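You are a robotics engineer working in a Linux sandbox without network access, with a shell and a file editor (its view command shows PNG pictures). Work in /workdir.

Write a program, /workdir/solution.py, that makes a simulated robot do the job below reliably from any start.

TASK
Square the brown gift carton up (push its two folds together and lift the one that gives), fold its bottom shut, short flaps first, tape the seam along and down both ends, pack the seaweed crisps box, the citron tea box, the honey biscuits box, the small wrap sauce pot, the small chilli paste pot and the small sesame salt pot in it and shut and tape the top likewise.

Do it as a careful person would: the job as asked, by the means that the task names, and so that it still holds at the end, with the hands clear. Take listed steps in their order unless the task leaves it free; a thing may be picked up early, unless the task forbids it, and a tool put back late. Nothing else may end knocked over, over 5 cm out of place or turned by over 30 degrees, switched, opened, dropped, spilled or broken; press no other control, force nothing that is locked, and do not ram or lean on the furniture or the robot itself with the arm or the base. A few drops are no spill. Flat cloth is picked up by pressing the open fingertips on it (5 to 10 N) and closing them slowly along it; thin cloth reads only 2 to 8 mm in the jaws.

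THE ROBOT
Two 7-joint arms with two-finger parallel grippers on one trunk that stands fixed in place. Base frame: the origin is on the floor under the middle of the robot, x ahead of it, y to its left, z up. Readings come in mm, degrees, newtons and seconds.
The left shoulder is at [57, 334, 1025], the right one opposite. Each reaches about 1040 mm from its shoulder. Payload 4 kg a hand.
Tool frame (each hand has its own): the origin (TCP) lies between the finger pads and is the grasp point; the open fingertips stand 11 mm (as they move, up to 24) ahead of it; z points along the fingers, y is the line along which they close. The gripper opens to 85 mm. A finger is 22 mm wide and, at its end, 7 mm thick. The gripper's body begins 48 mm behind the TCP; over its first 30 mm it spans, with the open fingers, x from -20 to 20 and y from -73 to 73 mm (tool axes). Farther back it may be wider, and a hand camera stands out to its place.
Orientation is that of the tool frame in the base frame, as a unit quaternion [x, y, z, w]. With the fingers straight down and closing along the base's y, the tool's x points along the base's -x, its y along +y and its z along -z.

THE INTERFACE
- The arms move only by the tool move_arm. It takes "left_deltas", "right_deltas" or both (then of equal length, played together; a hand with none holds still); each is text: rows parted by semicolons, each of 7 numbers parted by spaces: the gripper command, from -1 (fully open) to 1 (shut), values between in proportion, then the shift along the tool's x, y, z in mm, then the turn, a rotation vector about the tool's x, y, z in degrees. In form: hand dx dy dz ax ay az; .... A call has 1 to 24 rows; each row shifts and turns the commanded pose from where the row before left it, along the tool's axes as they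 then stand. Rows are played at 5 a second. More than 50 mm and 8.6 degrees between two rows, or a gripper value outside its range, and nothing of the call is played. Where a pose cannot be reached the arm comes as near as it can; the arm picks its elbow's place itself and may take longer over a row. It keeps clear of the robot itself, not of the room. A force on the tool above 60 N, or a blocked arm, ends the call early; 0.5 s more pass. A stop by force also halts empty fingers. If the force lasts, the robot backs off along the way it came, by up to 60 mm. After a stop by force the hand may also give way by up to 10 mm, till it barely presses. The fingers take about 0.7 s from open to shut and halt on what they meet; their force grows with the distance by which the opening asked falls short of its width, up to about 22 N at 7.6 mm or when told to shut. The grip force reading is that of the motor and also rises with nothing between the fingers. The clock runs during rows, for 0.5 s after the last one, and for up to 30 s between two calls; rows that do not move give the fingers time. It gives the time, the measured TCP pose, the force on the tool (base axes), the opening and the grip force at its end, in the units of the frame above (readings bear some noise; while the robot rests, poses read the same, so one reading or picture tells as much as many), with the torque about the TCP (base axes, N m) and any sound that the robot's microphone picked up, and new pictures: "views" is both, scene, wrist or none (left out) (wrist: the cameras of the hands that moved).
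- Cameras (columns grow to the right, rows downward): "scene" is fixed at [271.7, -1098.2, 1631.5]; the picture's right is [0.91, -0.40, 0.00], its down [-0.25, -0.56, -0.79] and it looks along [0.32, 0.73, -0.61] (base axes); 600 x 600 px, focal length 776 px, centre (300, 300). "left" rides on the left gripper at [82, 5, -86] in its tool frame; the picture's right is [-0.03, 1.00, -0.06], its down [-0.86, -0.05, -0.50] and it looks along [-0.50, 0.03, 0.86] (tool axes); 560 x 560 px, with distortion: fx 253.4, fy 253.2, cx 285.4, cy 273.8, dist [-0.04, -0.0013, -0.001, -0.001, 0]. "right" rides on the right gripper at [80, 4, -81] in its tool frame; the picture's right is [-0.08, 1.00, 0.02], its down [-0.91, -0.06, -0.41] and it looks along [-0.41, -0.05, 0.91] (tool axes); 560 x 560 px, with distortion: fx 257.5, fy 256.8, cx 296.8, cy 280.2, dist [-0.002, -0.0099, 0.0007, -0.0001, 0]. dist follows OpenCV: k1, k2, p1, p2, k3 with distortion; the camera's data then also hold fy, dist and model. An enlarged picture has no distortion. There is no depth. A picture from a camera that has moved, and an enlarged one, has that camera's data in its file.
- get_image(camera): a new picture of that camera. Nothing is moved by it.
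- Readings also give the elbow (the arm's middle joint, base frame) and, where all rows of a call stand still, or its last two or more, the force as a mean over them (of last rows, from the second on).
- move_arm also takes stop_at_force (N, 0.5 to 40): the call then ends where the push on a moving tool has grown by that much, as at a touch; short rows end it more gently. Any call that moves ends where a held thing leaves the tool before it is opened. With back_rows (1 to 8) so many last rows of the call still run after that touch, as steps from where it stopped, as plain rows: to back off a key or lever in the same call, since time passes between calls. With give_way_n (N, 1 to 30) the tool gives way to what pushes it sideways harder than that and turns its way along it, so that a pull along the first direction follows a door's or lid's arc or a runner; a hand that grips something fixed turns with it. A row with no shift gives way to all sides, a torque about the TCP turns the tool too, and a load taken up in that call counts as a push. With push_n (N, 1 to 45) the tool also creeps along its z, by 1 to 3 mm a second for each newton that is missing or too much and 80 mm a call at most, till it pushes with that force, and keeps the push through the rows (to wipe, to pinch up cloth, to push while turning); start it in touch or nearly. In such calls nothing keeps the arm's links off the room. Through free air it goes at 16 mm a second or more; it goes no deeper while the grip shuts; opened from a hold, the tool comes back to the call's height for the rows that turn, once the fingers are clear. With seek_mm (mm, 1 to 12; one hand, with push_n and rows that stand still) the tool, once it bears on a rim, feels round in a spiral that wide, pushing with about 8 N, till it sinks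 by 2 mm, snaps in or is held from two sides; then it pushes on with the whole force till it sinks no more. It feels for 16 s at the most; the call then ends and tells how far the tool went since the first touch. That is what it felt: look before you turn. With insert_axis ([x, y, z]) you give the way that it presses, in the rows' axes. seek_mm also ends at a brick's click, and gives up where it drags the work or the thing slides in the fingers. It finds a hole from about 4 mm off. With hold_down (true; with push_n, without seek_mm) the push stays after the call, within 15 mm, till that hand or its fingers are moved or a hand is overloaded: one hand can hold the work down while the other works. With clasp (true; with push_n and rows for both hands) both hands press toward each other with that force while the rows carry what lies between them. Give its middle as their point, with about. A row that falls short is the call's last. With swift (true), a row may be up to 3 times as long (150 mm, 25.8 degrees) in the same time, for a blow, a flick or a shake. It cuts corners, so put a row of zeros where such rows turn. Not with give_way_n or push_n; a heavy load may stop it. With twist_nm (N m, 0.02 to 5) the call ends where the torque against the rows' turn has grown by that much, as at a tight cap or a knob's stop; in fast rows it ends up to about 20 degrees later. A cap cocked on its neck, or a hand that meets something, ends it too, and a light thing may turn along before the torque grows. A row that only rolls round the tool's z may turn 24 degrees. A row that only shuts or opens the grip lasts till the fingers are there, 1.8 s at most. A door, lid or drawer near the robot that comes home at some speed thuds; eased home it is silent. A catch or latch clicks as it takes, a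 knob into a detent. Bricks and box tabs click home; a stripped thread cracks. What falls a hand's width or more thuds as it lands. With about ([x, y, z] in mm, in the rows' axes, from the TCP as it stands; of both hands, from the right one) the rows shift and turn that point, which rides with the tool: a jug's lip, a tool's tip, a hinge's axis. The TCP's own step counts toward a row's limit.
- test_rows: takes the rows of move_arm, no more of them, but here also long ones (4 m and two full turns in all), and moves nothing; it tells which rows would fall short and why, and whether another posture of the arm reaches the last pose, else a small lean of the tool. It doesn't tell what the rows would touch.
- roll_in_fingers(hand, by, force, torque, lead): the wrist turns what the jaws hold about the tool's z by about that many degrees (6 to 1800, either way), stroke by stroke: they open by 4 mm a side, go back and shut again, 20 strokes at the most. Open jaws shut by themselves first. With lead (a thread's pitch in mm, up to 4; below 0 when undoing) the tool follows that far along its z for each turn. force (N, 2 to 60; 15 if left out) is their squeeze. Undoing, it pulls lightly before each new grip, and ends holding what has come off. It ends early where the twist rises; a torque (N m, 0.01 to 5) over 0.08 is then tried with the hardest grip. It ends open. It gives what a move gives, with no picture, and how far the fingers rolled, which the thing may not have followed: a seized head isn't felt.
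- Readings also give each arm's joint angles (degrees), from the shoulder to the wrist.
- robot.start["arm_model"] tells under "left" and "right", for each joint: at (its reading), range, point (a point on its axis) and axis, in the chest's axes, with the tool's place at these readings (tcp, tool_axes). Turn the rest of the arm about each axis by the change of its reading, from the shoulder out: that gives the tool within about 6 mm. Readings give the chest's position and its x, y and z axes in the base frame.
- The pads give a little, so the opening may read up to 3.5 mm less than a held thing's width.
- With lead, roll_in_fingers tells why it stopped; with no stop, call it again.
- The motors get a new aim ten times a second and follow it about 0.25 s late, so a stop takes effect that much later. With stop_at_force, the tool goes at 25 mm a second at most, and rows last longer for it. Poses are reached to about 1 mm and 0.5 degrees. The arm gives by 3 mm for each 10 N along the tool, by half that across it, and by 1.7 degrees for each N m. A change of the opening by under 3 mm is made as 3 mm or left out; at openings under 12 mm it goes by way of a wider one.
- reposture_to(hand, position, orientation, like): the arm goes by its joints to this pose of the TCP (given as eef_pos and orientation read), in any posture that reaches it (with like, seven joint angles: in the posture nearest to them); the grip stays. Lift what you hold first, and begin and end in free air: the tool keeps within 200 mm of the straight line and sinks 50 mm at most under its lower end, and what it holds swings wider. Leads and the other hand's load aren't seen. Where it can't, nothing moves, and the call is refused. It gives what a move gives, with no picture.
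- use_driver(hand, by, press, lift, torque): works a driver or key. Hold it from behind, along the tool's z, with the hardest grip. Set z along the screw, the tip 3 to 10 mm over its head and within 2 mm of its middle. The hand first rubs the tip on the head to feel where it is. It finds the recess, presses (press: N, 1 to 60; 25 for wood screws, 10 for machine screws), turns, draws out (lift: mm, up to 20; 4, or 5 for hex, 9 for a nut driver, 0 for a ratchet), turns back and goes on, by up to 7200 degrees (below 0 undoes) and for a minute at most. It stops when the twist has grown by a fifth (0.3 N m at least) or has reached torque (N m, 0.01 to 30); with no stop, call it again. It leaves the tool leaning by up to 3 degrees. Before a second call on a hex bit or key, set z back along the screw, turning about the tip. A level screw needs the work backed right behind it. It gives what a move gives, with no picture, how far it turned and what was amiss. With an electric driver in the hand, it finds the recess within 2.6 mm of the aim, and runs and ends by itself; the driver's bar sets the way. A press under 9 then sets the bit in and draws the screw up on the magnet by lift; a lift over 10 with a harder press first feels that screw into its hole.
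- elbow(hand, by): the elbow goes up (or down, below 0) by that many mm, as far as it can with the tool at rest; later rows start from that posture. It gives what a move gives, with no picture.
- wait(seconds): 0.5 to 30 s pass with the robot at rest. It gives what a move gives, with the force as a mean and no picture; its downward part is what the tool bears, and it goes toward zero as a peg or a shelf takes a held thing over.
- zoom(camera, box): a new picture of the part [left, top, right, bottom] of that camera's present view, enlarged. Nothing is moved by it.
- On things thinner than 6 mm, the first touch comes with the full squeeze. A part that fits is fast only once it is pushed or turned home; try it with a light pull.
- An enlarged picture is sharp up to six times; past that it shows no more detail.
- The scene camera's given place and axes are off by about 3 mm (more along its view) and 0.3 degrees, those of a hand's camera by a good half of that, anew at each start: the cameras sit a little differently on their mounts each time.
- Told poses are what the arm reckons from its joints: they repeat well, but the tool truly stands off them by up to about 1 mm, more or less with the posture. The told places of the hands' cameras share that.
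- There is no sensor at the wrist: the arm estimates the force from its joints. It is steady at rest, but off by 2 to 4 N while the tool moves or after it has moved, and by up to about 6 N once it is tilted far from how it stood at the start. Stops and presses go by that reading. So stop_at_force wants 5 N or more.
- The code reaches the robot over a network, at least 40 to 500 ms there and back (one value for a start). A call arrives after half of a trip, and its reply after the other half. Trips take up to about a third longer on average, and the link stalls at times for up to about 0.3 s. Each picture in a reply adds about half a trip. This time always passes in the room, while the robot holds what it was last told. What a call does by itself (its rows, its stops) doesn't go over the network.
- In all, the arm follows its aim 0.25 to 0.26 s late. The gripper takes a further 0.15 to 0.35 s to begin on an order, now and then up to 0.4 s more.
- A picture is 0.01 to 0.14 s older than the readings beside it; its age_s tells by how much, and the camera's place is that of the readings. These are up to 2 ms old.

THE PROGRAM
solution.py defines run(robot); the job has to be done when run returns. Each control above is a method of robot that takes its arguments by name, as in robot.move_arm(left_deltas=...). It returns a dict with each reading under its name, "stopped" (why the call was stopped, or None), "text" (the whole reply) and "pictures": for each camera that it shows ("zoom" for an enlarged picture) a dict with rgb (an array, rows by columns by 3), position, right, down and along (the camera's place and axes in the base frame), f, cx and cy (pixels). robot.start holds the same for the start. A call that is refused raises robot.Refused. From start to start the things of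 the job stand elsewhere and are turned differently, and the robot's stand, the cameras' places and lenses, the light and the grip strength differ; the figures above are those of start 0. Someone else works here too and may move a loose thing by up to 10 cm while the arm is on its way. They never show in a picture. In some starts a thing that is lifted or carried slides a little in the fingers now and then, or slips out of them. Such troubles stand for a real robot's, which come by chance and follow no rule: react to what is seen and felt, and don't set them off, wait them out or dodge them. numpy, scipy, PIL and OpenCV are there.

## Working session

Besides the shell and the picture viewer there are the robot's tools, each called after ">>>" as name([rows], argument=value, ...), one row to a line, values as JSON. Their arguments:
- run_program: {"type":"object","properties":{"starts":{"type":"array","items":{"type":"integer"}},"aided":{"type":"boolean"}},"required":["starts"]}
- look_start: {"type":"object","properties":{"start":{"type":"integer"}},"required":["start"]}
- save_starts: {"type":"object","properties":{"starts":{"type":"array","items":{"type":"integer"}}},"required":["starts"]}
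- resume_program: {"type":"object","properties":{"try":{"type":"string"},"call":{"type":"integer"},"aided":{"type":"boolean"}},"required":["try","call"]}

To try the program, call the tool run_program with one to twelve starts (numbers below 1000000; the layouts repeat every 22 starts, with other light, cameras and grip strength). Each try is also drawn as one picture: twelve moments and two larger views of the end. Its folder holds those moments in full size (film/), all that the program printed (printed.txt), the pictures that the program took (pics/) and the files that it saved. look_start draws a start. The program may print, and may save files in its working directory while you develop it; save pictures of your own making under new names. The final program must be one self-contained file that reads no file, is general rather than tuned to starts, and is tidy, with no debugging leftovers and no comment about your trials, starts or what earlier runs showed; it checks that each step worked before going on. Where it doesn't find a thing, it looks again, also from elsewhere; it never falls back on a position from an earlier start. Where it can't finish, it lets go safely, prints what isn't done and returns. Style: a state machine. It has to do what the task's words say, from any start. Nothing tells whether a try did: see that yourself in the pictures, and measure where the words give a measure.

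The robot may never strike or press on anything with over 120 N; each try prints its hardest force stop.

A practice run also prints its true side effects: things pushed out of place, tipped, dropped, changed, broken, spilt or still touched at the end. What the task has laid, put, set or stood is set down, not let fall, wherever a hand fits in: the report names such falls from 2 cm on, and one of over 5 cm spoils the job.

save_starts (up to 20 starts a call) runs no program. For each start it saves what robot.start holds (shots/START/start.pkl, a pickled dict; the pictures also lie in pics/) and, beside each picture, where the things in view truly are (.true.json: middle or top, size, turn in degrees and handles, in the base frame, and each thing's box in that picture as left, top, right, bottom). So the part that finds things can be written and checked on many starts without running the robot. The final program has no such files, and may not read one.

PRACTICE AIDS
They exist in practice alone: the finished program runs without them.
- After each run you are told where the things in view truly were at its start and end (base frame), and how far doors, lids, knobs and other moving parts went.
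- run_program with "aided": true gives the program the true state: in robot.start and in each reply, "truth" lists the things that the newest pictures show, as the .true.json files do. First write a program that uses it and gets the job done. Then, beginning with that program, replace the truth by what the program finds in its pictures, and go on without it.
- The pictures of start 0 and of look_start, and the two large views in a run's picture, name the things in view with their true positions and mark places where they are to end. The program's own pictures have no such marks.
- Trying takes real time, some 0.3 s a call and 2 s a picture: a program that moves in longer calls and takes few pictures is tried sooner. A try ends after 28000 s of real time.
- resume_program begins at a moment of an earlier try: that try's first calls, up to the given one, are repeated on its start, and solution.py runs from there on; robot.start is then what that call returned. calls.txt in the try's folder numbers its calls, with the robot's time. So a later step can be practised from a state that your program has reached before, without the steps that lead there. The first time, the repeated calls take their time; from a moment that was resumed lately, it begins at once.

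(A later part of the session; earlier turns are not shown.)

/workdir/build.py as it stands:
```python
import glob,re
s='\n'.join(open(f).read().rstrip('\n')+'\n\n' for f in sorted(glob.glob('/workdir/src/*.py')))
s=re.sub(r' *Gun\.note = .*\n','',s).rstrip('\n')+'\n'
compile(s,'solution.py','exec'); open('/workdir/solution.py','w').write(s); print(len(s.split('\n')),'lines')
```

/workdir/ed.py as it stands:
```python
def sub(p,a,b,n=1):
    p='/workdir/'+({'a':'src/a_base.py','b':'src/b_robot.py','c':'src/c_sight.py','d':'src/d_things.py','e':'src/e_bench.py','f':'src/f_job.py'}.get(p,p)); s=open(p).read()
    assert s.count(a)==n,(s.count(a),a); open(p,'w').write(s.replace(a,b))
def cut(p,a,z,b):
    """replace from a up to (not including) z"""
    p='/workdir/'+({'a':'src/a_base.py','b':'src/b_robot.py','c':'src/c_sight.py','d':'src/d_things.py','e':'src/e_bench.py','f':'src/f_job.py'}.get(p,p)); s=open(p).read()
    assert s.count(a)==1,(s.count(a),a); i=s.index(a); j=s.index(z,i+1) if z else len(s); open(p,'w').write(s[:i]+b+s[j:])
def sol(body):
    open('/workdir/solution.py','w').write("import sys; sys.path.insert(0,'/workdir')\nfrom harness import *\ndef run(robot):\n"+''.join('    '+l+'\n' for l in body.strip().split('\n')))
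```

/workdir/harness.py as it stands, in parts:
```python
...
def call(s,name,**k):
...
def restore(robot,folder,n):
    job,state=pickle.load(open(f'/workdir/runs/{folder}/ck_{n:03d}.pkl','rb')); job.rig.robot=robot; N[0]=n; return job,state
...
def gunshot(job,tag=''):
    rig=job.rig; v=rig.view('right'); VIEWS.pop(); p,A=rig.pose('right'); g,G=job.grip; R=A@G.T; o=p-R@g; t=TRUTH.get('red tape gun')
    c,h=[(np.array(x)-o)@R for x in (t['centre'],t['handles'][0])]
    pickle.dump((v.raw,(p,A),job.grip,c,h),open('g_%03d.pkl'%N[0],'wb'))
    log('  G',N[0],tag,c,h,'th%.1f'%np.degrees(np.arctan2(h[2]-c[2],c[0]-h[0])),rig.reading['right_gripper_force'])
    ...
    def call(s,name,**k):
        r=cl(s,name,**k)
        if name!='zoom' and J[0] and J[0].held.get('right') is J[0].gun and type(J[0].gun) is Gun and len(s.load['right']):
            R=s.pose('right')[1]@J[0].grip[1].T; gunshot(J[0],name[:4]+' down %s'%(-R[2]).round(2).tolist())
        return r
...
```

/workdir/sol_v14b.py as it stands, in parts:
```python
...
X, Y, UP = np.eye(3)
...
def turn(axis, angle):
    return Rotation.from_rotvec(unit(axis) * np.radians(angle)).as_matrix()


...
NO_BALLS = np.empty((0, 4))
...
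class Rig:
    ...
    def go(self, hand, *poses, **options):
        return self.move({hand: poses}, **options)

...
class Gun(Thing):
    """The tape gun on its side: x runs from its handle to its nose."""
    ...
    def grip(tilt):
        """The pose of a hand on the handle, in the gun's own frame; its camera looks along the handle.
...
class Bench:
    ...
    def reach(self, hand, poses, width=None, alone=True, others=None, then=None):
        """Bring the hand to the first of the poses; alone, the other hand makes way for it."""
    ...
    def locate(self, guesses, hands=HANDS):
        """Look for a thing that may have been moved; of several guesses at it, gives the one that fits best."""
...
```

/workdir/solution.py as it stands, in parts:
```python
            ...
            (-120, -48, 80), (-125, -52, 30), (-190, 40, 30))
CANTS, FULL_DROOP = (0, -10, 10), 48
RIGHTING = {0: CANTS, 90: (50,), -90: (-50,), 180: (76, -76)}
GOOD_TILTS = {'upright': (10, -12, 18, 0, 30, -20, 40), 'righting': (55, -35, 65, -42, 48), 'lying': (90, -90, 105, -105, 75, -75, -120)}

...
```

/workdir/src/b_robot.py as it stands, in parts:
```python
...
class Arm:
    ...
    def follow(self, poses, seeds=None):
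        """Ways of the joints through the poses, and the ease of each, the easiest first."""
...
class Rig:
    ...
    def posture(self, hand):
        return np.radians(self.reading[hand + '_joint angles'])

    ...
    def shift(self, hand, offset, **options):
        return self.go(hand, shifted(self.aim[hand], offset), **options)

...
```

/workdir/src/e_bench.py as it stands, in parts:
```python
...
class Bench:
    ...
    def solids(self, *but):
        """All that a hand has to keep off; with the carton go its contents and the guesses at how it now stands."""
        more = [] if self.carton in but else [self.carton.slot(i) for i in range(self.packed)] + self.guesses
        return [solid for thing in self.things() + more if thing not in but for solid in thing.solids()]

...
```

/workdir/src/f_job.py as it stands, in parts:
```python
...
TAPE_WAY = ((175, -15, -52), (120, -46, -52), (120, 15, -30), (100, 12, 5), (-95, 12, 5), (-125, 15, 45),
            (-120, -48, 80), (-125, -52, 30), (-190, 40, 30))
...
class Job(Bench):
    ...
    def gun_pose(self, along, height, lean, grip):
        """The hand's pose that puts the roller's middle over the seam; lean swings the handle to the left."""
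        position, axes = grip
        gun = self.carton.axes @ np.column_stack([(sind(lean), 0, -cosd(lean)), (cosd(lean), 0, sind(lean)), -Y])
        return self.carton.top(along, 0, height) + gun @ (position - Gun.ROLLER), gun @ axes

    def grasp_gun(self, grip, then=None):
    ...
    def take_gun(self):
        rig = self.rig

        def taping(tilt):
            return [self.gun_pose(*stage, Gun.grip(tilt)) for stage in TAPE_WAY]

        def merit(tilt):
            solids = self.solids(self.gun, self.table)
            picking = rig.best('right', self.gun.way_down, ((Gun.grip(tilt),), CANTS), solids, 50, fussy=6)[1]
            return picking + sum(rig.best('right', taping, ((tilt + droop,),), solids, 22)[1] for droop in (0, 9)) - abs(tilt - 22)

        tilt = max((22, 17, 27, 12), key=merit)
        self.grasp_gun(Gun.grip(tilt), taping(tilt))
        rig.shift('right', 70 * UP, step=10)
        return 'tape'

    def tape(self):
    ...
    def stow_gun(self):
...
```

>>> resume_program(try="104_start161", call=148, aided=true)

```text
start 161: the program ran to its end; ended at 409 s after 18 calls; force stops 0; side effects: gift carton back bottom is still touched; gift carton front bottom is still touched; gift gun is still touched; picture: runs/105_start161/film.png
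truly, at the start (base frame, mm): brown gift carton middle [610.0, -385.0, 743.0], turned -76.0 degrees; seaweed crisps box middle [621.0, 26.0, 763.0], turned -165.0 degrees; brown gift carton inside top [571.0, -394.0, 824.0], turned -76.0 degrees; citron tea box middle [737.0, -97.0, 763.0], turned -163.0 degrees; honey biscuits box middle [678.0, -36.0, 763.0], turned 167.0 degrees; small wrap sauce pot middle [800.0, -20.0, 763.0], turned 4.0 degrees; small chilli paste pot middle [694.0, 86.0, 763.0], turned 31.0 degrees; small sesame salt pot middle [732.0, 24.0, 763.0], turned -8.0 degrees; brown gift carton left bottom flap middle [524.0, -380.0, 749.0], turned to 0.0 degrees (shut 90.0, open 0.0); brown gift carton front bottom flap middle [526.0, -405.0, 743.0], turned to 0.0 degrees (shut 90.0, open 0.0); brown gift carton left wall middle [604.0, -360.0, 749.0], turned to 2.0 degrees (shut 90.0, open 0.0); brown gift carton left top flap middle [684.0, -341.0, 749.0], turned to 0.0 degrees (shut 90.0, open 0.0); brown gift carton front top flap middle [694.0, -364.0, 743.0], turned to 0.0 degrees (shut 90.0, open 0.0); brown gift carton back bottom flap middle [563.0, -560.0, 752.0], turned to 0.0 degrees (shut 90.0, open 0.0); brown gift carton back wall middle [647.0, -540.0, 752.0], turned to 178.0 degrees (shut 90.0, open 0.0); brown gift carton back top flap middle [731.0, -520.0, 752.0], turned to 0.0 degrees (shut 90.0, open 0.0)
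truly, at the end (base frame, mm): brown gift carton middle [569.0, -342.0, 867.0], turned -91.0 degrees; seaweed crisps box middle [621.0, 26.0, 763.0], turned -165.0 degrees; brown gift carton inside top [651.0, -343.0, 907.0], turned -91.0 degrees; citron tea box middle [737.0, -97.0, 763.0], turned -163.0 degrees; honey biscuits box middle [678.0, -36.0, 763.0], turned 167.0 degrees; small wrap sauce pot middle [800.0, -20.0, 763.0], turned 4.0 degrees; small chilli paste pot middle [694.0, 86.0, 763.0], turned 31.0 degrees; small sesame salt pot middle [732.0, 24.0, 763.0], turned -8.0 degrees; brown gift carton left bottom flap middle [650.0, -280.0, 909.0], turned to 89.7 degrees (shut 90.0, open 0.0); red tape gun middle [661.0, -660.0, 941.0], turned 68.0 degrees; brown gift carton front bottom flap middle [610.0, -343.0, 913.0], turned to 90.0 degrees (shut 90.0, open 0.0); brown gift carton left wall middle [653.0, -240.0, 867.0], turned to 87.6 degrees (shut 90.0, open 0.0); brown gift carton back bottom flap middle [692.0, -350.0, 913.0], turned to 90.0 degrees (shut 90.0, open 0.0); brown gift carton back wall middle [733.0, -351.0, 867.0], turned to 92.4 degrees (shut 90.0, open 0.0); brown gift carton right bottom flap middle [652.0, -413.0, 909.0], turned to 89.7 degrees (shut 90.0, open 0.0); brown gift carton left top flap middle [653.0, -240.0, 785.0], turned to 0.0 degrees (shut 90.0, open 0.0)
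truly, parts that move: brown gift carton left bottom flap turns from 90 (shut) to 0 (open) degrees: 0 at the start, 0 to 92.3 on the way, 89.7 at the end; brown gift carton front bottom flap turns from 90 (shut) to 0 (open) degrees: 0 at the start, -0.4 to 90 on the way, 90 at the end; brown gift carton left wall turns from 90 (shut) to 0 (open) degrees: 2 at the start, 2 to 135 on the way, 87.6 at the end; brown gift carton left top flap turns from 90 (shut) to 0 (open) degrees: 0 at the start, 0 to 0 on the way, 0 at the end; brown gift carton front top flap turns from 90 (shut) to 0 (open) degrees: 0 at the start, -0.7 to 1.1 on the way, -0.7 at the end; brown gift carton back bottom flap turns from 90 (shut) to 0 (open) degrees: 0 at the start, 0 to 90.1 on the way, 90 at the end; brown gift carton back wall turns from 90 (shut) to 0 (open) degrees: 178 at the start, 45 to 178 on the way, 92.4 at the end; brown gift carton back top flap turns from 90 (shut) to 0 (open) degrees: 0 at the start, 0 to 3.7 on the way, 2.9 at the end
```

```bash
cd /workdir && python3 build.py; d=$(ls -d runs/105*); echo $d; cat $d/log.txt | cut -c1-220
```

```text
2145 lines
runs/105_start161
  G 150 wait [4.5 1.6 17.9] [-84.2 -16.3 45.7] th17.4 19.8
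  G 152 wait [4.5 1.5 17.8] [-84.2 -16.4 45.7] th17.5 19.7
  G 154 down [-0.17, 0.15, -0.97] [-45. 78. 34. 10. -71. 95. -75.] [-47. 79. 22. 7. -60. 95. -76.] [4.2 0.9 17.6] [-85. -16.4 45.5] th17.4 20.2
  G 156 down [-0.28, 0.37, -0.89] [-45. 75. 28. 13. -75. 99. -57.] [-47. 75. 4. 14. -53. 96. -57.] [4.7 0.6 17.9] [-84.7 -16.5 46.5] th17.7 19.7
  G 158 down [-0.28, 0.63, -0.73] [-43. 70. 21. 22. -78. 101. -35.] [-48. 71. -13. 20. -45. 96. -38.] [4.6 0.9 18.4] [-83.9 -16.9 46.1] th17.4 19.8
  G 160 down [-0.16, 0.82, -0.55] [-42. 67. 17. 31. -79. 101. -13.] [-53. 70. -30. 30. -37. 90. -19.] [4.4 1. 17.9] [-84.2 -16.1 46.1] th17.6 19.7
  G 162 down [0.01, 0.91, -0.42] [-44. 65. 18. 48. -83. 92. 13.] [-64. 72. -44. 47. -28. 70. -1.] [4.7 0.4 17.6] [-83.9 -16.3 45.1] th17.2 19.0
  G 164 down [0.29, 0.92, -0.25] [-46. 60. 17. 65. -87. 84. 42.] [-76. 73. -58. 63. -19. 51. 17.] [5.3 2.1 16.9] [-84.8 -15.2 45.4] th17.5 19.6
  G 166 down [0.61, 0.79, -0.01] [-47. 53. 17. 82. -95. 80. 76.] [-87. 75. -73. 80. -10. 32. 35.] [4.2 -0.1 16.8] [-84.9 -17. 45.9] th18.1 20.5
```

```bash
cd /workdir && python3 -c "
from ed import *
sol('''
job,state=restore(robot,'104_start161',138); rig=job.rig
home=deepcopy(job.gun)
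for tilt,rear,heel,step in ((27,28,25,15),(27,30,0,15),(27,0,40,15),(27,28,25,25),(22,0,0,10),(17,0,0,10)):
  try:
    log('VARIANT',tilt,rear,heel,step)
    poses=[job.gun_pose(*stage,Gun.grip(tilt)) for stage in TAPE_WAY]
    job.grasp_gun(Gun.grip(tilt),poses); G=job.gun.axes; p,A=rig.aim['right']
    rig.go('right',(p+80*UP,G@turn(Y,-rear)@turn(X,-heel)@G.T@A),step=step,twist=8.4 if step>20 else 6); gunshot(job,'lifted')
    rig.call('wait',seconds=8); gunshot(job,'waited')
    job.reach('right',poses,alone=False,others=NO_BALLS); gunshot(job,'there')
    job.gun_home=deepcopy(home); job.stow_gun()
    job.gun=job.locate([job.gun],('right',))
  except Trouble as e: log('T',e)
''')"
```

```text
(no output)
```

>>> resume_program(try="104_start161", call=138, aided=true)

```text
start 161: the program ran to its end; ended at 798 s after 162 calls; force stops 0; side effects: gift carton back bottom is still touched; gift carton front bottom is still touched; picture: runs/106_start161/film.png
truly, at the start (base frame, mm): brown gift carton middle [610.0, -385.0, 743.0], turned -76.0 degrees; seaweed crisps box middle [621.0, 26.0, 763.0], turned -165.0 degrees; brown gift carton inside top [571.0, -394.0, 824.0], turned -76.0 degrees; citron tea box middle [737.0, -97.0, 763.0], turned -163.0 degrees; honey biscuits box middle [678.0, -36.0, 763.0], turned 167.0 degrees; small wrap sauce pot middle [800.0, -20.0, 763.0], turned 4.0 degrees; small chilli paste pot middle [694.0, 86.0, 763.0], turned 31.0 degrees; small sesame salt pot middle [732.0, 24.0, 763.0], turned -8.0 degrees; brown gift carton left bottom flap middle [524.0, -380.0, 749.0], turned to 0.0 degrees (shut 90.0, open 0.0); brown gift carton front bottom flap middle [526.0, -405.0, 743.0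], turned to 0.0 degrees (shut 90.0, open 0.0); brown gift carton left wall middle [604.0, -360.0, 749.0], turned to 2.0 degrees (shut 90.0, open 0.0); brown gift carton left top flap middle [684.0, -341.0, 749.0], turned to 0.0 degrees (shut 90.0, open 0.0); brown gift carton front top flap middle [694.0, -364.0, 743.0], turned to 0.0 degrees (shut 90.0, open 0.0); brown gift carton back bottom flap middle [563.0, -560.0, 752.0], turned to 0.0 degrees (shut 90.0, open 0.0); brown gift carton back wall middle [647.0, -540.0, 752.0], turned to 178.0 degrees (shut 90.0, open 0.0); brown gift carton back top flap middle [731.0, -520.0, 752.0], turned to 0.0 degrees (shut 90.0, open 0.0)
truly, at the end (base frame, mm): brown gift carton middle [568.0, -343.0, 867.0], turned -91.0 degrees; seaweed crisps box middle [621.0, 26.0, 763.0], turned -165.0 degrees; brown gift carton inside top [650.0, -345.0, 907.0], turned -91.0 degrees; citron tea box middle [737.0, -97.0, 763.0], turned -163.0 degrees; honey biscuits box middle [678.0, -36.0, 763.0], turned 167.0 degrees; small wrap sauce pot middle [800.0, -20.0, 763.0], turned 4.0 degrees; small chilli paste pot middle [694.0, 86.0, 763.0], turned 31.0 degrees; small sesame salt pot middle [732.0, 24.0, 763.0], turned -8.0 degrees; brown gift carton left bottom flap middle [651.0, -280.0, 910.0], turned to 88.7 degrees (shut 90.0, open 0.0); brown gift carton front bottom flap middle [606.0, -344.0, 929.0], turned to 66.3 degrees (shut 90.0, open 0.0); brown gift carton back bottom flap middle [696.0, -349.0, 931.0], turned to 63.6 degrees (shut 90.0, open 0.0); brown gift carton left wall middle [653.0, -240.0, 867.0], turned to 88.9 degrees (shut 90.0, open 0.0); brown gift carton back wall middle [732.0, -350.0, 867.0],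 turned to 91.1 degrees (shut 90.0, open 0.0); brown gift carton right bottom flap middle [649.0, -413.0, 910.0], turned to 88.6 degrees (shut 90.0, open 0.0); brown gift carton left top flap middle [653.0, -240.0, 785.0], turned to 0.0 degrees (shut 90.0, open 0.0); brown gift carton right wall middle [648.0, -453.0, 867.0], turned to 88.9 degrees (shut 90.0, open 0.0)
truly, parts that move: brown gift carton left bottom flap turns from 90 (shut) to 0 (open) degrees: 0 at the start, 0 to 92.3 on the way, 88.7 at the end; brown gift carton front bottom flap turns from 90 (shut) to 0 (open) degrees: 0 at the start, -0.4 to 90 on the way, 66.3 at the end; brown gift carton left wall turns from 90 (shut) to 0 (open) degrees: 2 at the start, 2 to 135 on the way, 88.9 at the end; brown gift carton left top flap turns from 90 (shut) to 0 (open) degrees: 0 at the start, 0 to 0 on the way, 0 at the end; brown gift carton front top flap turns from 90 (shut) to 0 (open) degrees: 0 at the start, -1 to 1.1 on the way, 0.5 at the end; brown gift carton back bottom flap turns from 90 (shut) to 0 (open) degrees: 0 at the start, 0 to 90.1 on the way, 63.6 at the end; brown gift carton back wall turns from 90 (shut) to 0 (open) degrees: 178 at the start, 45 to 178 on the way, 91.1 at the end; brown gift carton back top flap turns from 90 (shut) to 0 (open) degrees: 0 at the start, 0 to 3.7 on the way, 1.7 at the end
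```

```bash
cd /workdir && python3 build.py; d=$(ls -d runs/106*); echo $d; cat $d/log.txt | cut -c1-160
```

```text
2145 lines
runs/106_start161
VARIANT 27 28 25 15
   141 confirm tape gun [686.3 -734.1 739.3] 41.0 s=0.53 err [1.3 -0.1 -1.7] 0
  G 147 lifted [0.8 0.8 27.3] [-92.1 -16.1 32.4] th3.1 20.3
  G 149 waited [1.3 1.7 27.] [-91.8 -16.2 32.6] th3.5 19.6
  G 153 there [1.1 0.6 26.] [-92.2 -16.4 33.] th4.3 19.7
   165 locate tape gun [684.1 -729.3 739.3] 36.0 s=0.54 
VARIANT 27 30 0 15
   167 STRAY 6 right grasp_gun:422 [-51. 69. -8. 8. -28. 111. -79.] [-52. 68. -14. 10. -22. 109. -79.]
   169 confirm tape gun [685.6 -727.7 739.3] 35.5 s=0.55 err [1.6 0.3 -1.7] 0
  G 175 lifted [0.8 1.3 27.9] [-93.1 -16.6 30.9] th1.8 19.9
  G 177 waited [0.9 1.4 28.3] [-93. -16.6 31.2] th1.8 19.9
  G 181 there [4.1 1. 18.6] [-84.9 -17. 44.5] th16.2 19.7
   191 STRAY 9 right run:15 [-94. 31. -57. 121. -10. -3. 44.] [-94. 30. -57. 121. -1. -3. 35.]
   192 locate tape gun [683.1 -729.1 739.3] 36.1 s=0.54 
VARIANT 27 0 40 15
   197 confirm tape gun [684.3 -727.5 739.3] 35.7 s=0.55 err [1.3 -0.5 -1.7] 1
  G 203 lifted [1.4 1.2 25.8] [-91.1 -17.3 34.6] th5.5 20.0
  G 205 waited [1.5 1.1 26.] [-91.1 -17.1 35.] th5.5 19.7
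  G 209 there [2.2 0.5 25.8] [-91.1 -17.2 34.6] th5.4 19.9
   218 STRAY 5 right run:15 [-68. 32. -28. 114. -16. 5. 8.] [-68. 32. -29. 114. -10. 5. 2.]
   220 locate tape gun [683.7 -729.1 739.3] 35.7 s=0.54 
VARIANT 27 28 25 25
   225 confirm tape gun [685.2 -727.6 739.3] 35.3 s=0.56 err [1.2 -0.6 -1.7] 0
  G 231 lifted [0.8 0.8 26.9] [-92.8 -16.5 33.3] th3.9 19.4
  G 233 waited [1.4 0.5 26.5] [-91.6 -17.1 33.7] th4.4 19.5
  G 237 there [0.8 -0.3 26.2] [-92.6 -17.6 34.6] th5.2 19.9
   246 STRAY 8 right run:15 [-49. 82. -25. 8. -25. 111. -56.] [-49. 82. -18. 8. -33. 112. -56.]
   248 locate tape gun [683.8 -729.3 739.3] 36.0 s=0.54 
VARIANT 22 0 0 10
   252 confirm tape gun [685.3 -727.6 739.3] 35.7 s=0.55 err [1.3 -0.6 -1.7] 1
  G 258 lifted [4. 1.2 15.6] [-82.5 -16.1 48.5] th20.8 19.2
  G 260 waited [5. 1.1 13.8] [-81.7 -15.4 50.] th22.6 19.4
   REFUSED reposture_to right [-35. 39. -10. 72. 24. 40. -95.] [-74. 56. -32. 87. 104. -49. -98.]
   262 STRAY 8 right run:13 [-55. 48. -22. 79. 66. -4. -98.] [-56. 48. -23. 80. 58. -4. -90.]
  G 264 there [3.9 0.9 13.7] [-81.3 -16.3 50.1] th23.1 20.0
   265 STRAY 9 right stow_gun:516 [-26. 29. 8. 96. 9. 2. -118.] [-27. 29. 8. 96. 18. 2. -126.]
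   274 locate tape gun [684.6 -731.5 739.3] 34.9 s=0.54 
VARIANT 17 0 0 10
   278 confirm tape gun [685.3 -730.9 739.3] 34.4 s=0.55 err [1.3 -0.9 -1.7] 0
  G 284 lifted [2.9 1.8 21.7] [-88. -15.7 40.8] th11.8 19.4
  G 286 waited [4.8 1.2 10.3] [-78.3 -16.1 54.] th27.7 19.7
  G 289 there [5. 0.6 10.1] [-78.5 -16.9 52.8] th27.1 19.5
   299 locate tape gun [684.6 -731.3 739.3] 35.0 s=0.54 
```

```bash
cd /workdir && grep -n -A5 "def solids" src/e_bench.py; sed -n 72,84p src/b_robot.py; python3 - <<'E'
from ed import *
sub('f','''        rig.shift('right', 70 * UP, step=10)
        return 'tape'
''','''        self.lift_gun()
        return 'tape'

    def lift_gun(self):
        """Held level, the gun slowly turns in a weak grip; so it rears and heels over as it rises, as far as there is room."""
        rig, level = self.rig, self.gun.axes
        position, axes = rig.aim['right']
        for rear, heel in ((26, 35), (28, 24), (12, 40), (20, 12), (0, 0)):
            pose = position + 75 * UP, level @ turn(Y, -rear) @ turn(X, -heel) @ level.T @ axes
            ways, ease = rig.arm['right'].follow([(position, axes), pose], rig.posture('right'))
            room = rig.room('right', ways[0], self.solids(self.table))
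            if ease[0] > 0 and (room >= np.minimum(room[:, :1] - 2, 15)).all():
                break
        rig.go('right', pose, step=15, twist=6)
''')
E
python3 build.py; sed -n 1,200p dry.py | cut -c1-200 | tail -42
```

```text
32:    def solids(self, *but):
33-        """All that a hand has to keep off; with the carton go its contents and the guesses at how it now stands."""
34-        more = [] if self.carton in but else [self.carton.slot(i) for i in range(self.packed)] + self.guesses
35-        return [solid for thing in self.things() + more if thing not in but for solid in thing.solids()]
36-
37-    def inward(self, points):
            postures = postures + move * np.minimum(1, 0.5 / (np.abs(move).max(1, keepdims=True) + 1e-9))

    def ease(self, postures, short, flipped=False):
        """Degrees to spare before a joint's end, a stretched elbow, a locked wrist or a low elbow."""
        spare = np.degrees(np.minimum(postures - self.low, self.high - postures)).min(1)
        elbow_height = self.forward(postures)[2][:, 3, 2] - self.shoulder[2]
        bends = np.degrees(np.abs(postures))
        wrist = np.hypot(np.where(flipped, 0, bends[:, 5]), 0.25 * (bends[:, 4] - 90))
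        spare = np.min([spare, bends[:, 3] - 15, wrist + 3, (elbow_height + 40) / 6], 0)
        return np.where(short < 3, np.minimum(spare, 30), -50 - short)

    def follow(self, poses, seeds=None):
        """Ways of the joints through the poses, and the ease of each, the easiest first."""
2157 lines
    def wait(s,seconds): return s.rep()
Carton.tape_contrast=lambda *a:[1]
Rig.bear=lambda s,h,p,d,*a,**k:a and s.shift(h,p*7*(abs(p[2])<.5))
def touch(s,hand,offset,force=7):
    d=norm(offset); s.shift(hand,unit(offset)*{35:14.5,25:6,22:9}.get(round(d),d/2)); return s.pose(hand)
Rig.touch=touch; Rig.view=lambda s,*a,**k:None
DROOP=float(os.environ.get('DROOP',0)); Gun.seen_grip=staticmethod(lambda v,p,g:(g[0],turn(Y,-DROOP)@g[1]))
class Dry(Job):
    def find_all_goods(s,a): s.gaze('left',s.tray.foot+40*UP,190,0,(20,35,50,5))
    def confirm(s,*a,**k): pass
    def locate(s,g,hands=HANDS): [s.gaze(h,g[0].middle(),200,15*SIDE[h]) for h in hands[::-1]]; return g[0]
    def take(s,h,t,w): s.rig.robot.floor[h]=w; super().take(h,t,w)
    def is_packed(s,v): return True
if len(glob.glob('drystubs.py')): exec(open('drystubs.py').read())
_sw=Rig.swivel; Rig.swivel=lambda s,h:(notes.append('swivel'),_sw(s,h))
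_best=Rig.best; notes=[]
def best(s,hand,way,*a,**k):
    c,m=_best(s,hand,way,*a,**k)
    if m<LIM and state not in('pack',) and sys._getframe(1).f_code.co_name not in('merit','<genexpr>'): notes.append('%s.%s%s=%.0f'%(hand[0],way.__name__,str(c).replace(' ','').replace("'%s',"%hand,''
    return c,m
Rig.best=best; LIM=float(os.environ.get("LIM",-20))
def go(n):
    global state
    f=Fake(n); j=f.job=Dry(f); j.__dict__.update(deepcopy(D[n])); j.table.ends=[(t.foot-j.table.foot)@j.table.axes[:,1]+m for t,m in((j.gun,-170),(j.tray,400))]; state='make_room'; out=[]; t0=time.tim
    for i in range(60):
        notes.clear(); f.gap=999; f.ease=99; t=time.time()
        try:
            nxt=getattr(j,state)()
            if state=='take_gun': out.append('b%.0f/%d'%(np.degrees(np.arcsin(j.grip[1][0,2])),j.cant))
        except Trouble as e: notes.append('TROUBLE %s @%s'%(e,[x.name+str(x.lineno) for x in traceback.extract_tb(e.__traceback__)][1:])); nxt=None
        if f.gap<((3 if "short" in state else 11) if state.startswith("fold") else 12): notes.append('armgap %.0f%s'%(f.gap,f.pair))
        if f.ease<4: notes.append('ease %.0f%s'%(f.ease,f.at))
        if time.time()-t>12: notes.append('%.0fs'%(time.time()-t))
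        if notes: out.append((state[:9]+': ' if state!='pack' else '')+' '.join(notes))
        state=nxt
        if not state or state==STOP: break
    print(n,'|'.join(out),flush=True)
STOP=None
if __name__=='__main__':
    from multiprocessing import Pool
    if sys.argv[1:] and not sys.argv[-1].isdigit(): STOP=sys.argv.pop()
    Pool(2).map(go,[int(a) for a in sys.argv[1:]] or range(22),1)
```

```bash
cd /workdir && grep -n -A4 "def things" src/e_bench.py; python3 - <<'E'
from ed import *
cut('f','''        rig, level = self.rig, self.gun.axes''','''        rig.go('right', pose, step=15, twist=6)''','''        rig, level = self.rig, self.gun.axes
        position, axes = start = rig.aim['right']
        least_ease = min(rig.arm['right'].ease(rig.posture('right')[None], 0)[0] - 4, 0)
        for rear, heel in GUN_LIFTS:
            pose = position + 75 * UP, level @ turn(Y, -rear) @ turn(X, -heel) @ level.T @ axes
            ways, ease = rig.arm['right'].follow([start, pose], rig.posture('right'))
            room = rig.room('right', ways[0], self.solids(self.table))
            if ease[0] > least_ease and (room >= np.minimum(room[:, :1] - 2, 15)).all():
                break
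        Gun.note = rear, heel, ease[0], room.min()
''')
sub('f','''CANTS, FULL_DROOP = (0, -10, 10), 48
''','''CANTS, FULL_DROOP = (0, -10, 10), 48
GUN_LIFTS = (26, 35), (28, 24), (12, 40), (20, 12), (0, 0)
''')
sub('dry.py',"""j.cant))
""","""j.cant)+' lift %d,%d e%.0f r%.0f'%Gun.note)
""")
E
python3 build.py; grep -n "note" solution.py; cat drystubs.py | head -30; timeout 560 ./py dry.py stow_gun 2>&1 | sed -E 's/^([0-9]+) .*(b[0-9]+\/.*)/\1 \2/' | cut -c1-200
```

```text
28:    def things(self):
29-        things = [self.table, self.sign, self.tray, self.gun, self.carton] + self.goods
30-        return [thing for thing in things if thing and thing not in self.held.values()]
31-
32-    def solids(self, *but):
2159 lines
2084:        """Set down whatever is still held, and note where anything was lost."""
_pu=Job.pick_up
def pu(s,hand,good,width,fetch):
    b=sys._getframe(1).f_locals; notes.append('%s%s%d%s%.0f'%(good.NAME[0],hand[0],width,'>' if b['end'] is b['slot'] else '~',b['best'][0])); return _pu(s,hand,good,width,fetch)
Job.pick_up=pu
1 b27/0 lift 26,35 e22 r49
0 b22/0 lift 26,35 e17 r31
2 b17/0 lift 28,24 e9 r119
3 b22/0 lift 26,35 e30 r30|tape: armgap 7[-2, -8, 522]
4 b22/0 lift 26,35 e13 r80
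5 b22/0 lift 26,35 e19 r35
6 b27/0 lift 26,35 e8 r127
7 b27/-10 lift 26,35 e27 r135
8 b22/0 lift 26,35 e18 r48
9 b22/0 lift 26,35 e18 r72
10 b22/0 lift 26,35 e16 r88
12 b22/0 lift 26,35 e19 r35
11 b17/0 lift 26,35 e18 r36
13 b22/0 lift 26,35 e20 r78
14 b22/0 lift 28,24 e12 r40
15 b22/0 lift 20,12 e24 r25|tape: ease -15('r', [94, 107, 109, 69, -40, 44, 9], 520)
16 b27/0 lift 26,35 e11 r27
17 b22/0 lift 26,35 e9 r86
18 b22/0 lift 26,35 e20 r113
19 b22/0 lift 26,35 e10 r60
20 b22/0 lift 26,35 e21 r140
21 b27/0 lift 26,35 e30 r51
```

```bash
cd /workdir && python3 - <<'E'
from ed import *
sub('f','''        Gun.note = rear, heel, ease[0], room.min()
''','')
sub('dry.py',"""+' lift %d,%d e%.0f r%.0f'%Gun.note""","")
E
python3 build.py && cp solution.py sol_v15a.py && diff sol_v14b.py solution.py
```

```text
2159 lines
1369a1370
> GUN_LIFTS = (26, 35), (28, 24), (12, 40), (20, 12), (0, 0)
1809c1810
<         rig.shift('right', 70 * UP, step=10)
---
>         self.lift_gun()
1810a1812,1824
> 
>     def lift_gun(self):
>         """Held level, the gun slowly turns in a weak grip; so it rears and heels over as it rises, as far as there is room."""
>         rig, level = self.rig, self.gun.axes
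>         position, axes = start = rig.aim['right']
>         least_ease = min(rig.arm['right'].ease(rig.posture('right')[None], 0)[0] - 4, 0)
>         for rear, heel in GUN_LIFTS:
>             pose = position + 75 * UP, level @ turn(Y, -rear) @ turn(X, -heel) @ level.T @ axes
>             ways, ease = rig.arm['right'].follow([start, pose], rig.posture('right'))
>             room = rig.room('right', ways[0], self.solids(self.table))
>             if ease[0] > least_ease and (room >= np.minimum(room[:, :1] - 2, 15)).all():
>                 break
>         rig.go('right', pose, step=15, twist=6)
```

>>> run_program(starts=[161,171,172,173,174,175,176,177,178,179,190,191])

```text
start 161: the program ran to its end; ended at 512 s after 202 calls; force stops 0; side effects: gift gun is still touched; picture: runs/107_start161/film.png
truly, at the start (base frame, mm): brown gift carton middle [610.0, -385.0, 743.0], turned -76.0 degrees; seaweed crisps box middle [621.0, 26.0, 763.0], turned -165.0 degrees; brown gift carton inside top [571.0, -394.0, 824.0], turned -76.0 degrees; citron tea box middle [737.0, -97.0, 763.0], turned -163.0 degrees; honey biscuits box middle [678.0, -36.0, 763.0], turned 167.0 degrees; small wrap sauce pot middle [800.0, -20.0, 763.0], turned 4.0 degrees; small chilli paste pot middle [694.0, 86.0, 763.0], turned 31.0 degrees; small sesame salt pot middle [732.0, 24.0, 763.0], turned -8.0 degrees; brown gift carton left bottom flap middle [524.0, -380.0, 749.0], turned to 0.0 degrees (shut 90.0, open 0.0); brown gift carton front bottom flap middle [526.0, -405.0, 743.0], turned to 0.0 degrees (shut 90.0, open 0.0); brown gift carton left wall middle [604.0, -360.0, 749.0], turned to 2.0 degrees (shut 90.0, open 0.0); brown gift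 carton left top flap middle [684.0, -341.0, 749.0], turned to 0.0 degrees (shut 90.0, open 0.0); brown gift carton front top flap middle [694.0, -364.0, 743.0], turned to 0.0 degrees (shut 90.0, open 0.0); brown gift carton back bottom flap middle [563.0, -560.0, 752.0], turned to 0.0 degrees (shut 90.0, open 0.0); brown gift carton back wall middle [647.0, -540.0, 752.0], turned to 178.0 degrees (shut 90.0, open 0.0); brown gift carton back top flap middle [731.0, -520.0, 752.0], turned to 0.0 degrees (shut 90.0, open 0.0)
truly, at the end (base frame, mm): brown gift carton middle [565.0, -344.0, 867.0], turned -92.0 degrees; seaweed crisps box middle [621.0, 26.0, 763.0], turned -165.0 degrees; brown gift carton inside top [647.0, -346.0, 907.0], turned -92.0 degrees; citron tea box middle [737.0, -97.0, 763.0], turned -163.0 degrees; honey biscuits box middle [678.0, -36.0, 763.0], turned 167.0 degrees; small wrap sauce pot middle [800.0, -20.0, 763.0], turned 4.0 degrees; small chilli paste pot middle [694.0, 86.0, 763.0], turned 31.0 degrees; small sesame salt pot middle [732.0, 24.0, 763.0], turned -8.0 degrees; red tape gun middle [653.0, -131.0, 899.0], turned -96.0 degrees; brown gift carton left wall middle [650.0, -243.0, 867.0], turned to 87.6 degrees (shut 90.0, open 0.0); brown gift carton left bottom flap middle [647.0, -284.0, 909.0], turned to 90.0 degrees (shut 90.0, open 0.0); brown gift carton left top flap middle [650.0, -243.0, 785.0], turned to 0.0 degrees (shut 90.0, open 0.0); goods tray middle [710.0, -5.0, 747.0], turned 43.0 degrees; brown gift carton front bottom flap middle [606.0, -345.0, 913.0], turned to 90.2 degrees (shut 90.0, open 0.0); brown gift carton back bottom flap middle [688.0, -354.0, 913.0], turned to 90.3 degrees (shut 90.0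, open 0.0); brown gift carton back wall middle [729.0, -355.0, 867.0], turned to 92.4 degrees (shut 90.0, open 0.0)
truly, parts that move: brown gift carton left bottom flap turns from 90 (shut) to 0 (open) degrees: 0 at the start, 0 to 91.3 on the way, 90 at the end; brown gift carton front bottom flap turns from 90 (shut) to 0 (open) degrees: 0 at the start, -0.4 to 90.2 on the way, 90.2 at the end; brown gift carton left wall turns from 90 (shut) to 0 (open) degrees: 2 at the start, 2 to 91.4 on the way, 87.6 at the end; brown gift carton left top flap turns from 90 (shut) to 0 (open) degrees: 0 at the start, 0 to 0 on the way, 0 at the end; brown gift carton front top flap turns from 90 (shut) to 0 (open) degrees: 0 at the start, 0 to 0.5 on the way, 0.4 at the end; brown gift carton back bottom flap turns from 90 (shut) to 0 (open) degrees: 0 at the start, 0 to 90.3 on the way, 90.3 at the end; brown gift carton back wall turns from 90 (shut) to 0 (open) degrees: 178 at the start, 45 to 178 on the way, 92.4 at the end; brown gift carton back top flap turns from 90 (shut) to 0 (open) degrees: 0 at the start, 0 to 3.2 on the way, 3.1 at the end
Trouble in stow_gun: the right hand finds no free way to its work
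Trouble in stow_gun: the right hand finds no free way to its work
Trouble in stow_gun: the right hand finds no free way to its work
Trouble in stow_gun: the right hand finds no free way to its work
Trouble in stow_gun: the right hand finds no free way to its work
Trouble in stow_gun: the right hand finds no free way to its work
Trouble in stow_gun: the right hand finds no free way to its work
Trouble in stow_gun: the right hand finds no free way to its work
Trouble in stow_gun: the right hand finds no free way to its work
Trouble in stow_gun: the right hand finds no free way to its work
Not done: shutting and taping its bottom; packing 6 of the six goods; shutting and taping its top; putting the tape gun back.

start 171: the program ran to its end; ended at 1231 s after 530 calls; force stops 0; side effects: none; picture: runs/107_start171/film.png
truly, at the start (base frame, mm): brown gift carton middle [656.0, -323.0, 744.0], turned -98.0 degrees; seaweed crisps box middle [758.0, 35.0, 765.0], turned 90.0 degrees; brown gift carton inside top [617.0, -317.0, 826.0], turned -98.0 degrees; citron tea box middle [763.0, -40.0, 765.0], turned 7.0 degrees; honey biscuits box middle [771.0, -100.0, 765.0], turned 7.0 degrees; small wrap sauce pot middle [698.0, -133.0, 765.0], turned 27.0 degrees; small chilli paste pot middle [666.0, -54.0, 765.0], turned 65.0 degrees; small sesame salt pot middle [662.0, 26.0, 765.0], turned 43.0 degrees; brown gift carton left bottom flap middle [578.0, -286.0, 751.0], turned to 0.0 degrees (shut 90.0, open 0.0); brown gift carton front bottom flap middle [570.0, -310.0, 744.0], turned to 0.0 degrees (shut 90.0, open 0.0); brown gift carton back bottom flap middle [548.0, -469.0, 754.0], turned to 0.0 degrees (shut 90.0, open 0.0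); brown gift carton left wall middle [659.0, -298.0, 751.0], turned to 2.0 degrees (shut 90.0, open 0.0); brown gift carton right bottom flap middle [548.0, -494.0, 747.0], turned to -0.0 degrees (shut 90.0, open 0.0); goods tray middle [724.0, -39.0, 749.0], turned -171.0 degrees; brown gift carton back wall middle [633.0, -481.0, 754.0], turned to 178.0 degrees (shut 90.0, open 0.0); brown gift carton right wall middle [630.0, -506.0, 747.0], turned to 2.0 degrees (shut 90.0, open 0.0)
truly, at the end (base frame, mm): brown gift carton middle [725.0, -382.0, 790.0], turned -91.0 degrees; seaweed crisps box middle [644.0, -438.0, 804.0], turned -2.0 degrees; brown gift carton inside top [643.0, -380.0, 750.0], turned -91.0 degrees; citron tea box middle [644.0, -383.0, 802.0], turned 179.0 degrees; honey biscuits box middle [646.0, -322.0, 804.0], turned -2.0 degrees; small wrap sauce pot middle [647.0, -381.0, 766.0], turned -156.0 degrees; small chilli paste pot middle [647.0, -319.0, 768.0], turned 143.0 degrees; small sesame salt pot middle [643.0, -445.0, 768.0], turned -89.0 degrees; brown gift carton back top flap middle [602.0, -384.0, 835.0], turned to 90.3 degrees (shut 90.0, open 0.0); brown gift carton right top flap middle [641.0, -449.0, 832.0], turned to 90.0 degrees (shut 90.0, open 0.0); brown gift carton back wall middle [561.0, -384.0, 790.0], turned to 92.0 degrees (shut 90.0, open 0.0); brown gift carton right wall middle [641.0, -490.0, 790.0], turned to 88.0 degrees (shut 90.0, open 0.0); brown gift carton front top flap middle [684.0, -381.0, 835.0], turned to 90.3 degrees (shut 90.0, open 0.0); brown gift carton left top flap middle [646.0, -317.0, 832.0], turned to 90.0 degrees (shut 90.0, open 0.0); red tape gun middle [631.0, -687.0, 772.0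], turned -5.0 degrees; brown gift carton left wall middle [645.0, -276.0, 790.0], turned to 88.0 degrees (shut 90.0, open 0.0)
truly, parts that move: brown gift carton left bottom flap turns from 90 (shut) to 0 (open) degrees: 0 at the start, 0 to 91.8 on the way, 89.7 at the end; brown gift carton front bottom flap turns from 90 (shut) to 0 (open) degrees: 0 at the start, -1.3 to 90.3 on the way, 90 at the end; brown gift carton back bottom flap turns from 90 (shut) to 0 (open) degrees: 0 at the start, 0 to 90.3 on the way, 90 at the end; brown gift carton left wall turns from 90 (shut) to 0 (open) degrees: 2 at the start, 2 to 91.7 on the way, 88 at the end; brown gift carton right bottom flap turns from 90 (shut) to 0 (open) degrees: -0 at the start, -0 to 91.8 on the way, 89.7 at the end; brown gift carton back wall turns from 90 (shut) to 0 (open) degrees: 178 at the start, 45 to 178 on the way, 92 at the end; brown gift carton right wall turns from 90 (shut) to 0 (open) degrees: 2 at the start, 2 to 135 on the way, 88 at the end; brown gift carton back top flap turns from 90 (shut) to 0 (open) degrees: 0 at the start, -0.3 to 90.3 on the way, 90.3 at the end
The carton is packed, shut and taped.

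start 172: the program ran to its end; ended at 1169 s after 523 calls; force stops 0; side effects: none; picture: runs/107_start172/film.png
truly, at the start (base frame, mm): brown gift carton middle [707.0, -60.0, 739.0], turned -106.0 degrees; seaweed crisps box middle [736.0, 261.0, 759.0], turned 1.0 degrees; brown gift carton inside top [669.0, -49.0, 821.0], turned -106.0 degrees; citron tea box middle [760.0, 342.0, 759.0], turned 149.0 degrees; honey biscuits box middle [704.0, 197.0, 759.0], turned 10.0 degrees; small wrap sauce pot middle [641.0, 278.0, 759.0], turned 87.0 degrees; small chilli paste pot middle [626.0, 195.0, 759.0], turned 41.0 degrees; small sesame salt pot middle [674.0, 353.0, 759.0], turned 82.0 degrees; brown gift carton back bottom flap middle [580.0, -190.0, 749.0], turned to 0.0 degrees (shut 90.0, open 0.0); brown gift carton front bottom flap middle [624.0, -36.0, 739.0], turned to 0.0 degrees (shut 90.0, open 0.0); brown gift carton left bottom flap middle [635.0, -13.0, 746.0], turned to 0.0 degrees (shut 90.0, open 0.0); brown gift carton right bottom flap middle [577.0, -215.0, 742.0], turned to -0.0 degrees (shut 90.0, open 0.0); brown gift carton back wall middle [663.0, -214.0, 749.0], turned to 178.0 degrees (shut 90.0, open 0.0); brown gift carton left wall middle [714.0, -36.0, 746.0], turned to 2.0 degrees (shut 90.0, open 0.0); brown gift carton right wall middle [656.0, -238.0, 742.0], turned to 2.0 degrees (shut 90.0, open 0.0); goods tray middle [694.0, 273.0, 743.0], turned 164.0 degrees
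truly, at the end (base frame, mm): brown gift carton middle [718.0, -122.0, 785.0], turned -86.0 degrees; seaweed crisps box middle [633.0, -67.0, 799.0], turned -177.0 degrees; brown gift carton inside top [636.0, -127.0, 745.0], turned -86.0 degrees; citron tea box middle [642.0, -186.0, 799.0], turned 3.0 degrees; honey biscuits box middle [638.0, -125.0, 795.0], turned 4.0 degrees; small wrap sauce pot middle [632.0, -67.0, 763.0], turned -170.0 degrees; small chilli paste pot middle [637.0, -130.0, 759.0], turned -95.0 degrees; small sesame salt pot middle [643.0, -187.0, 763.0], turned 48.0 degrees
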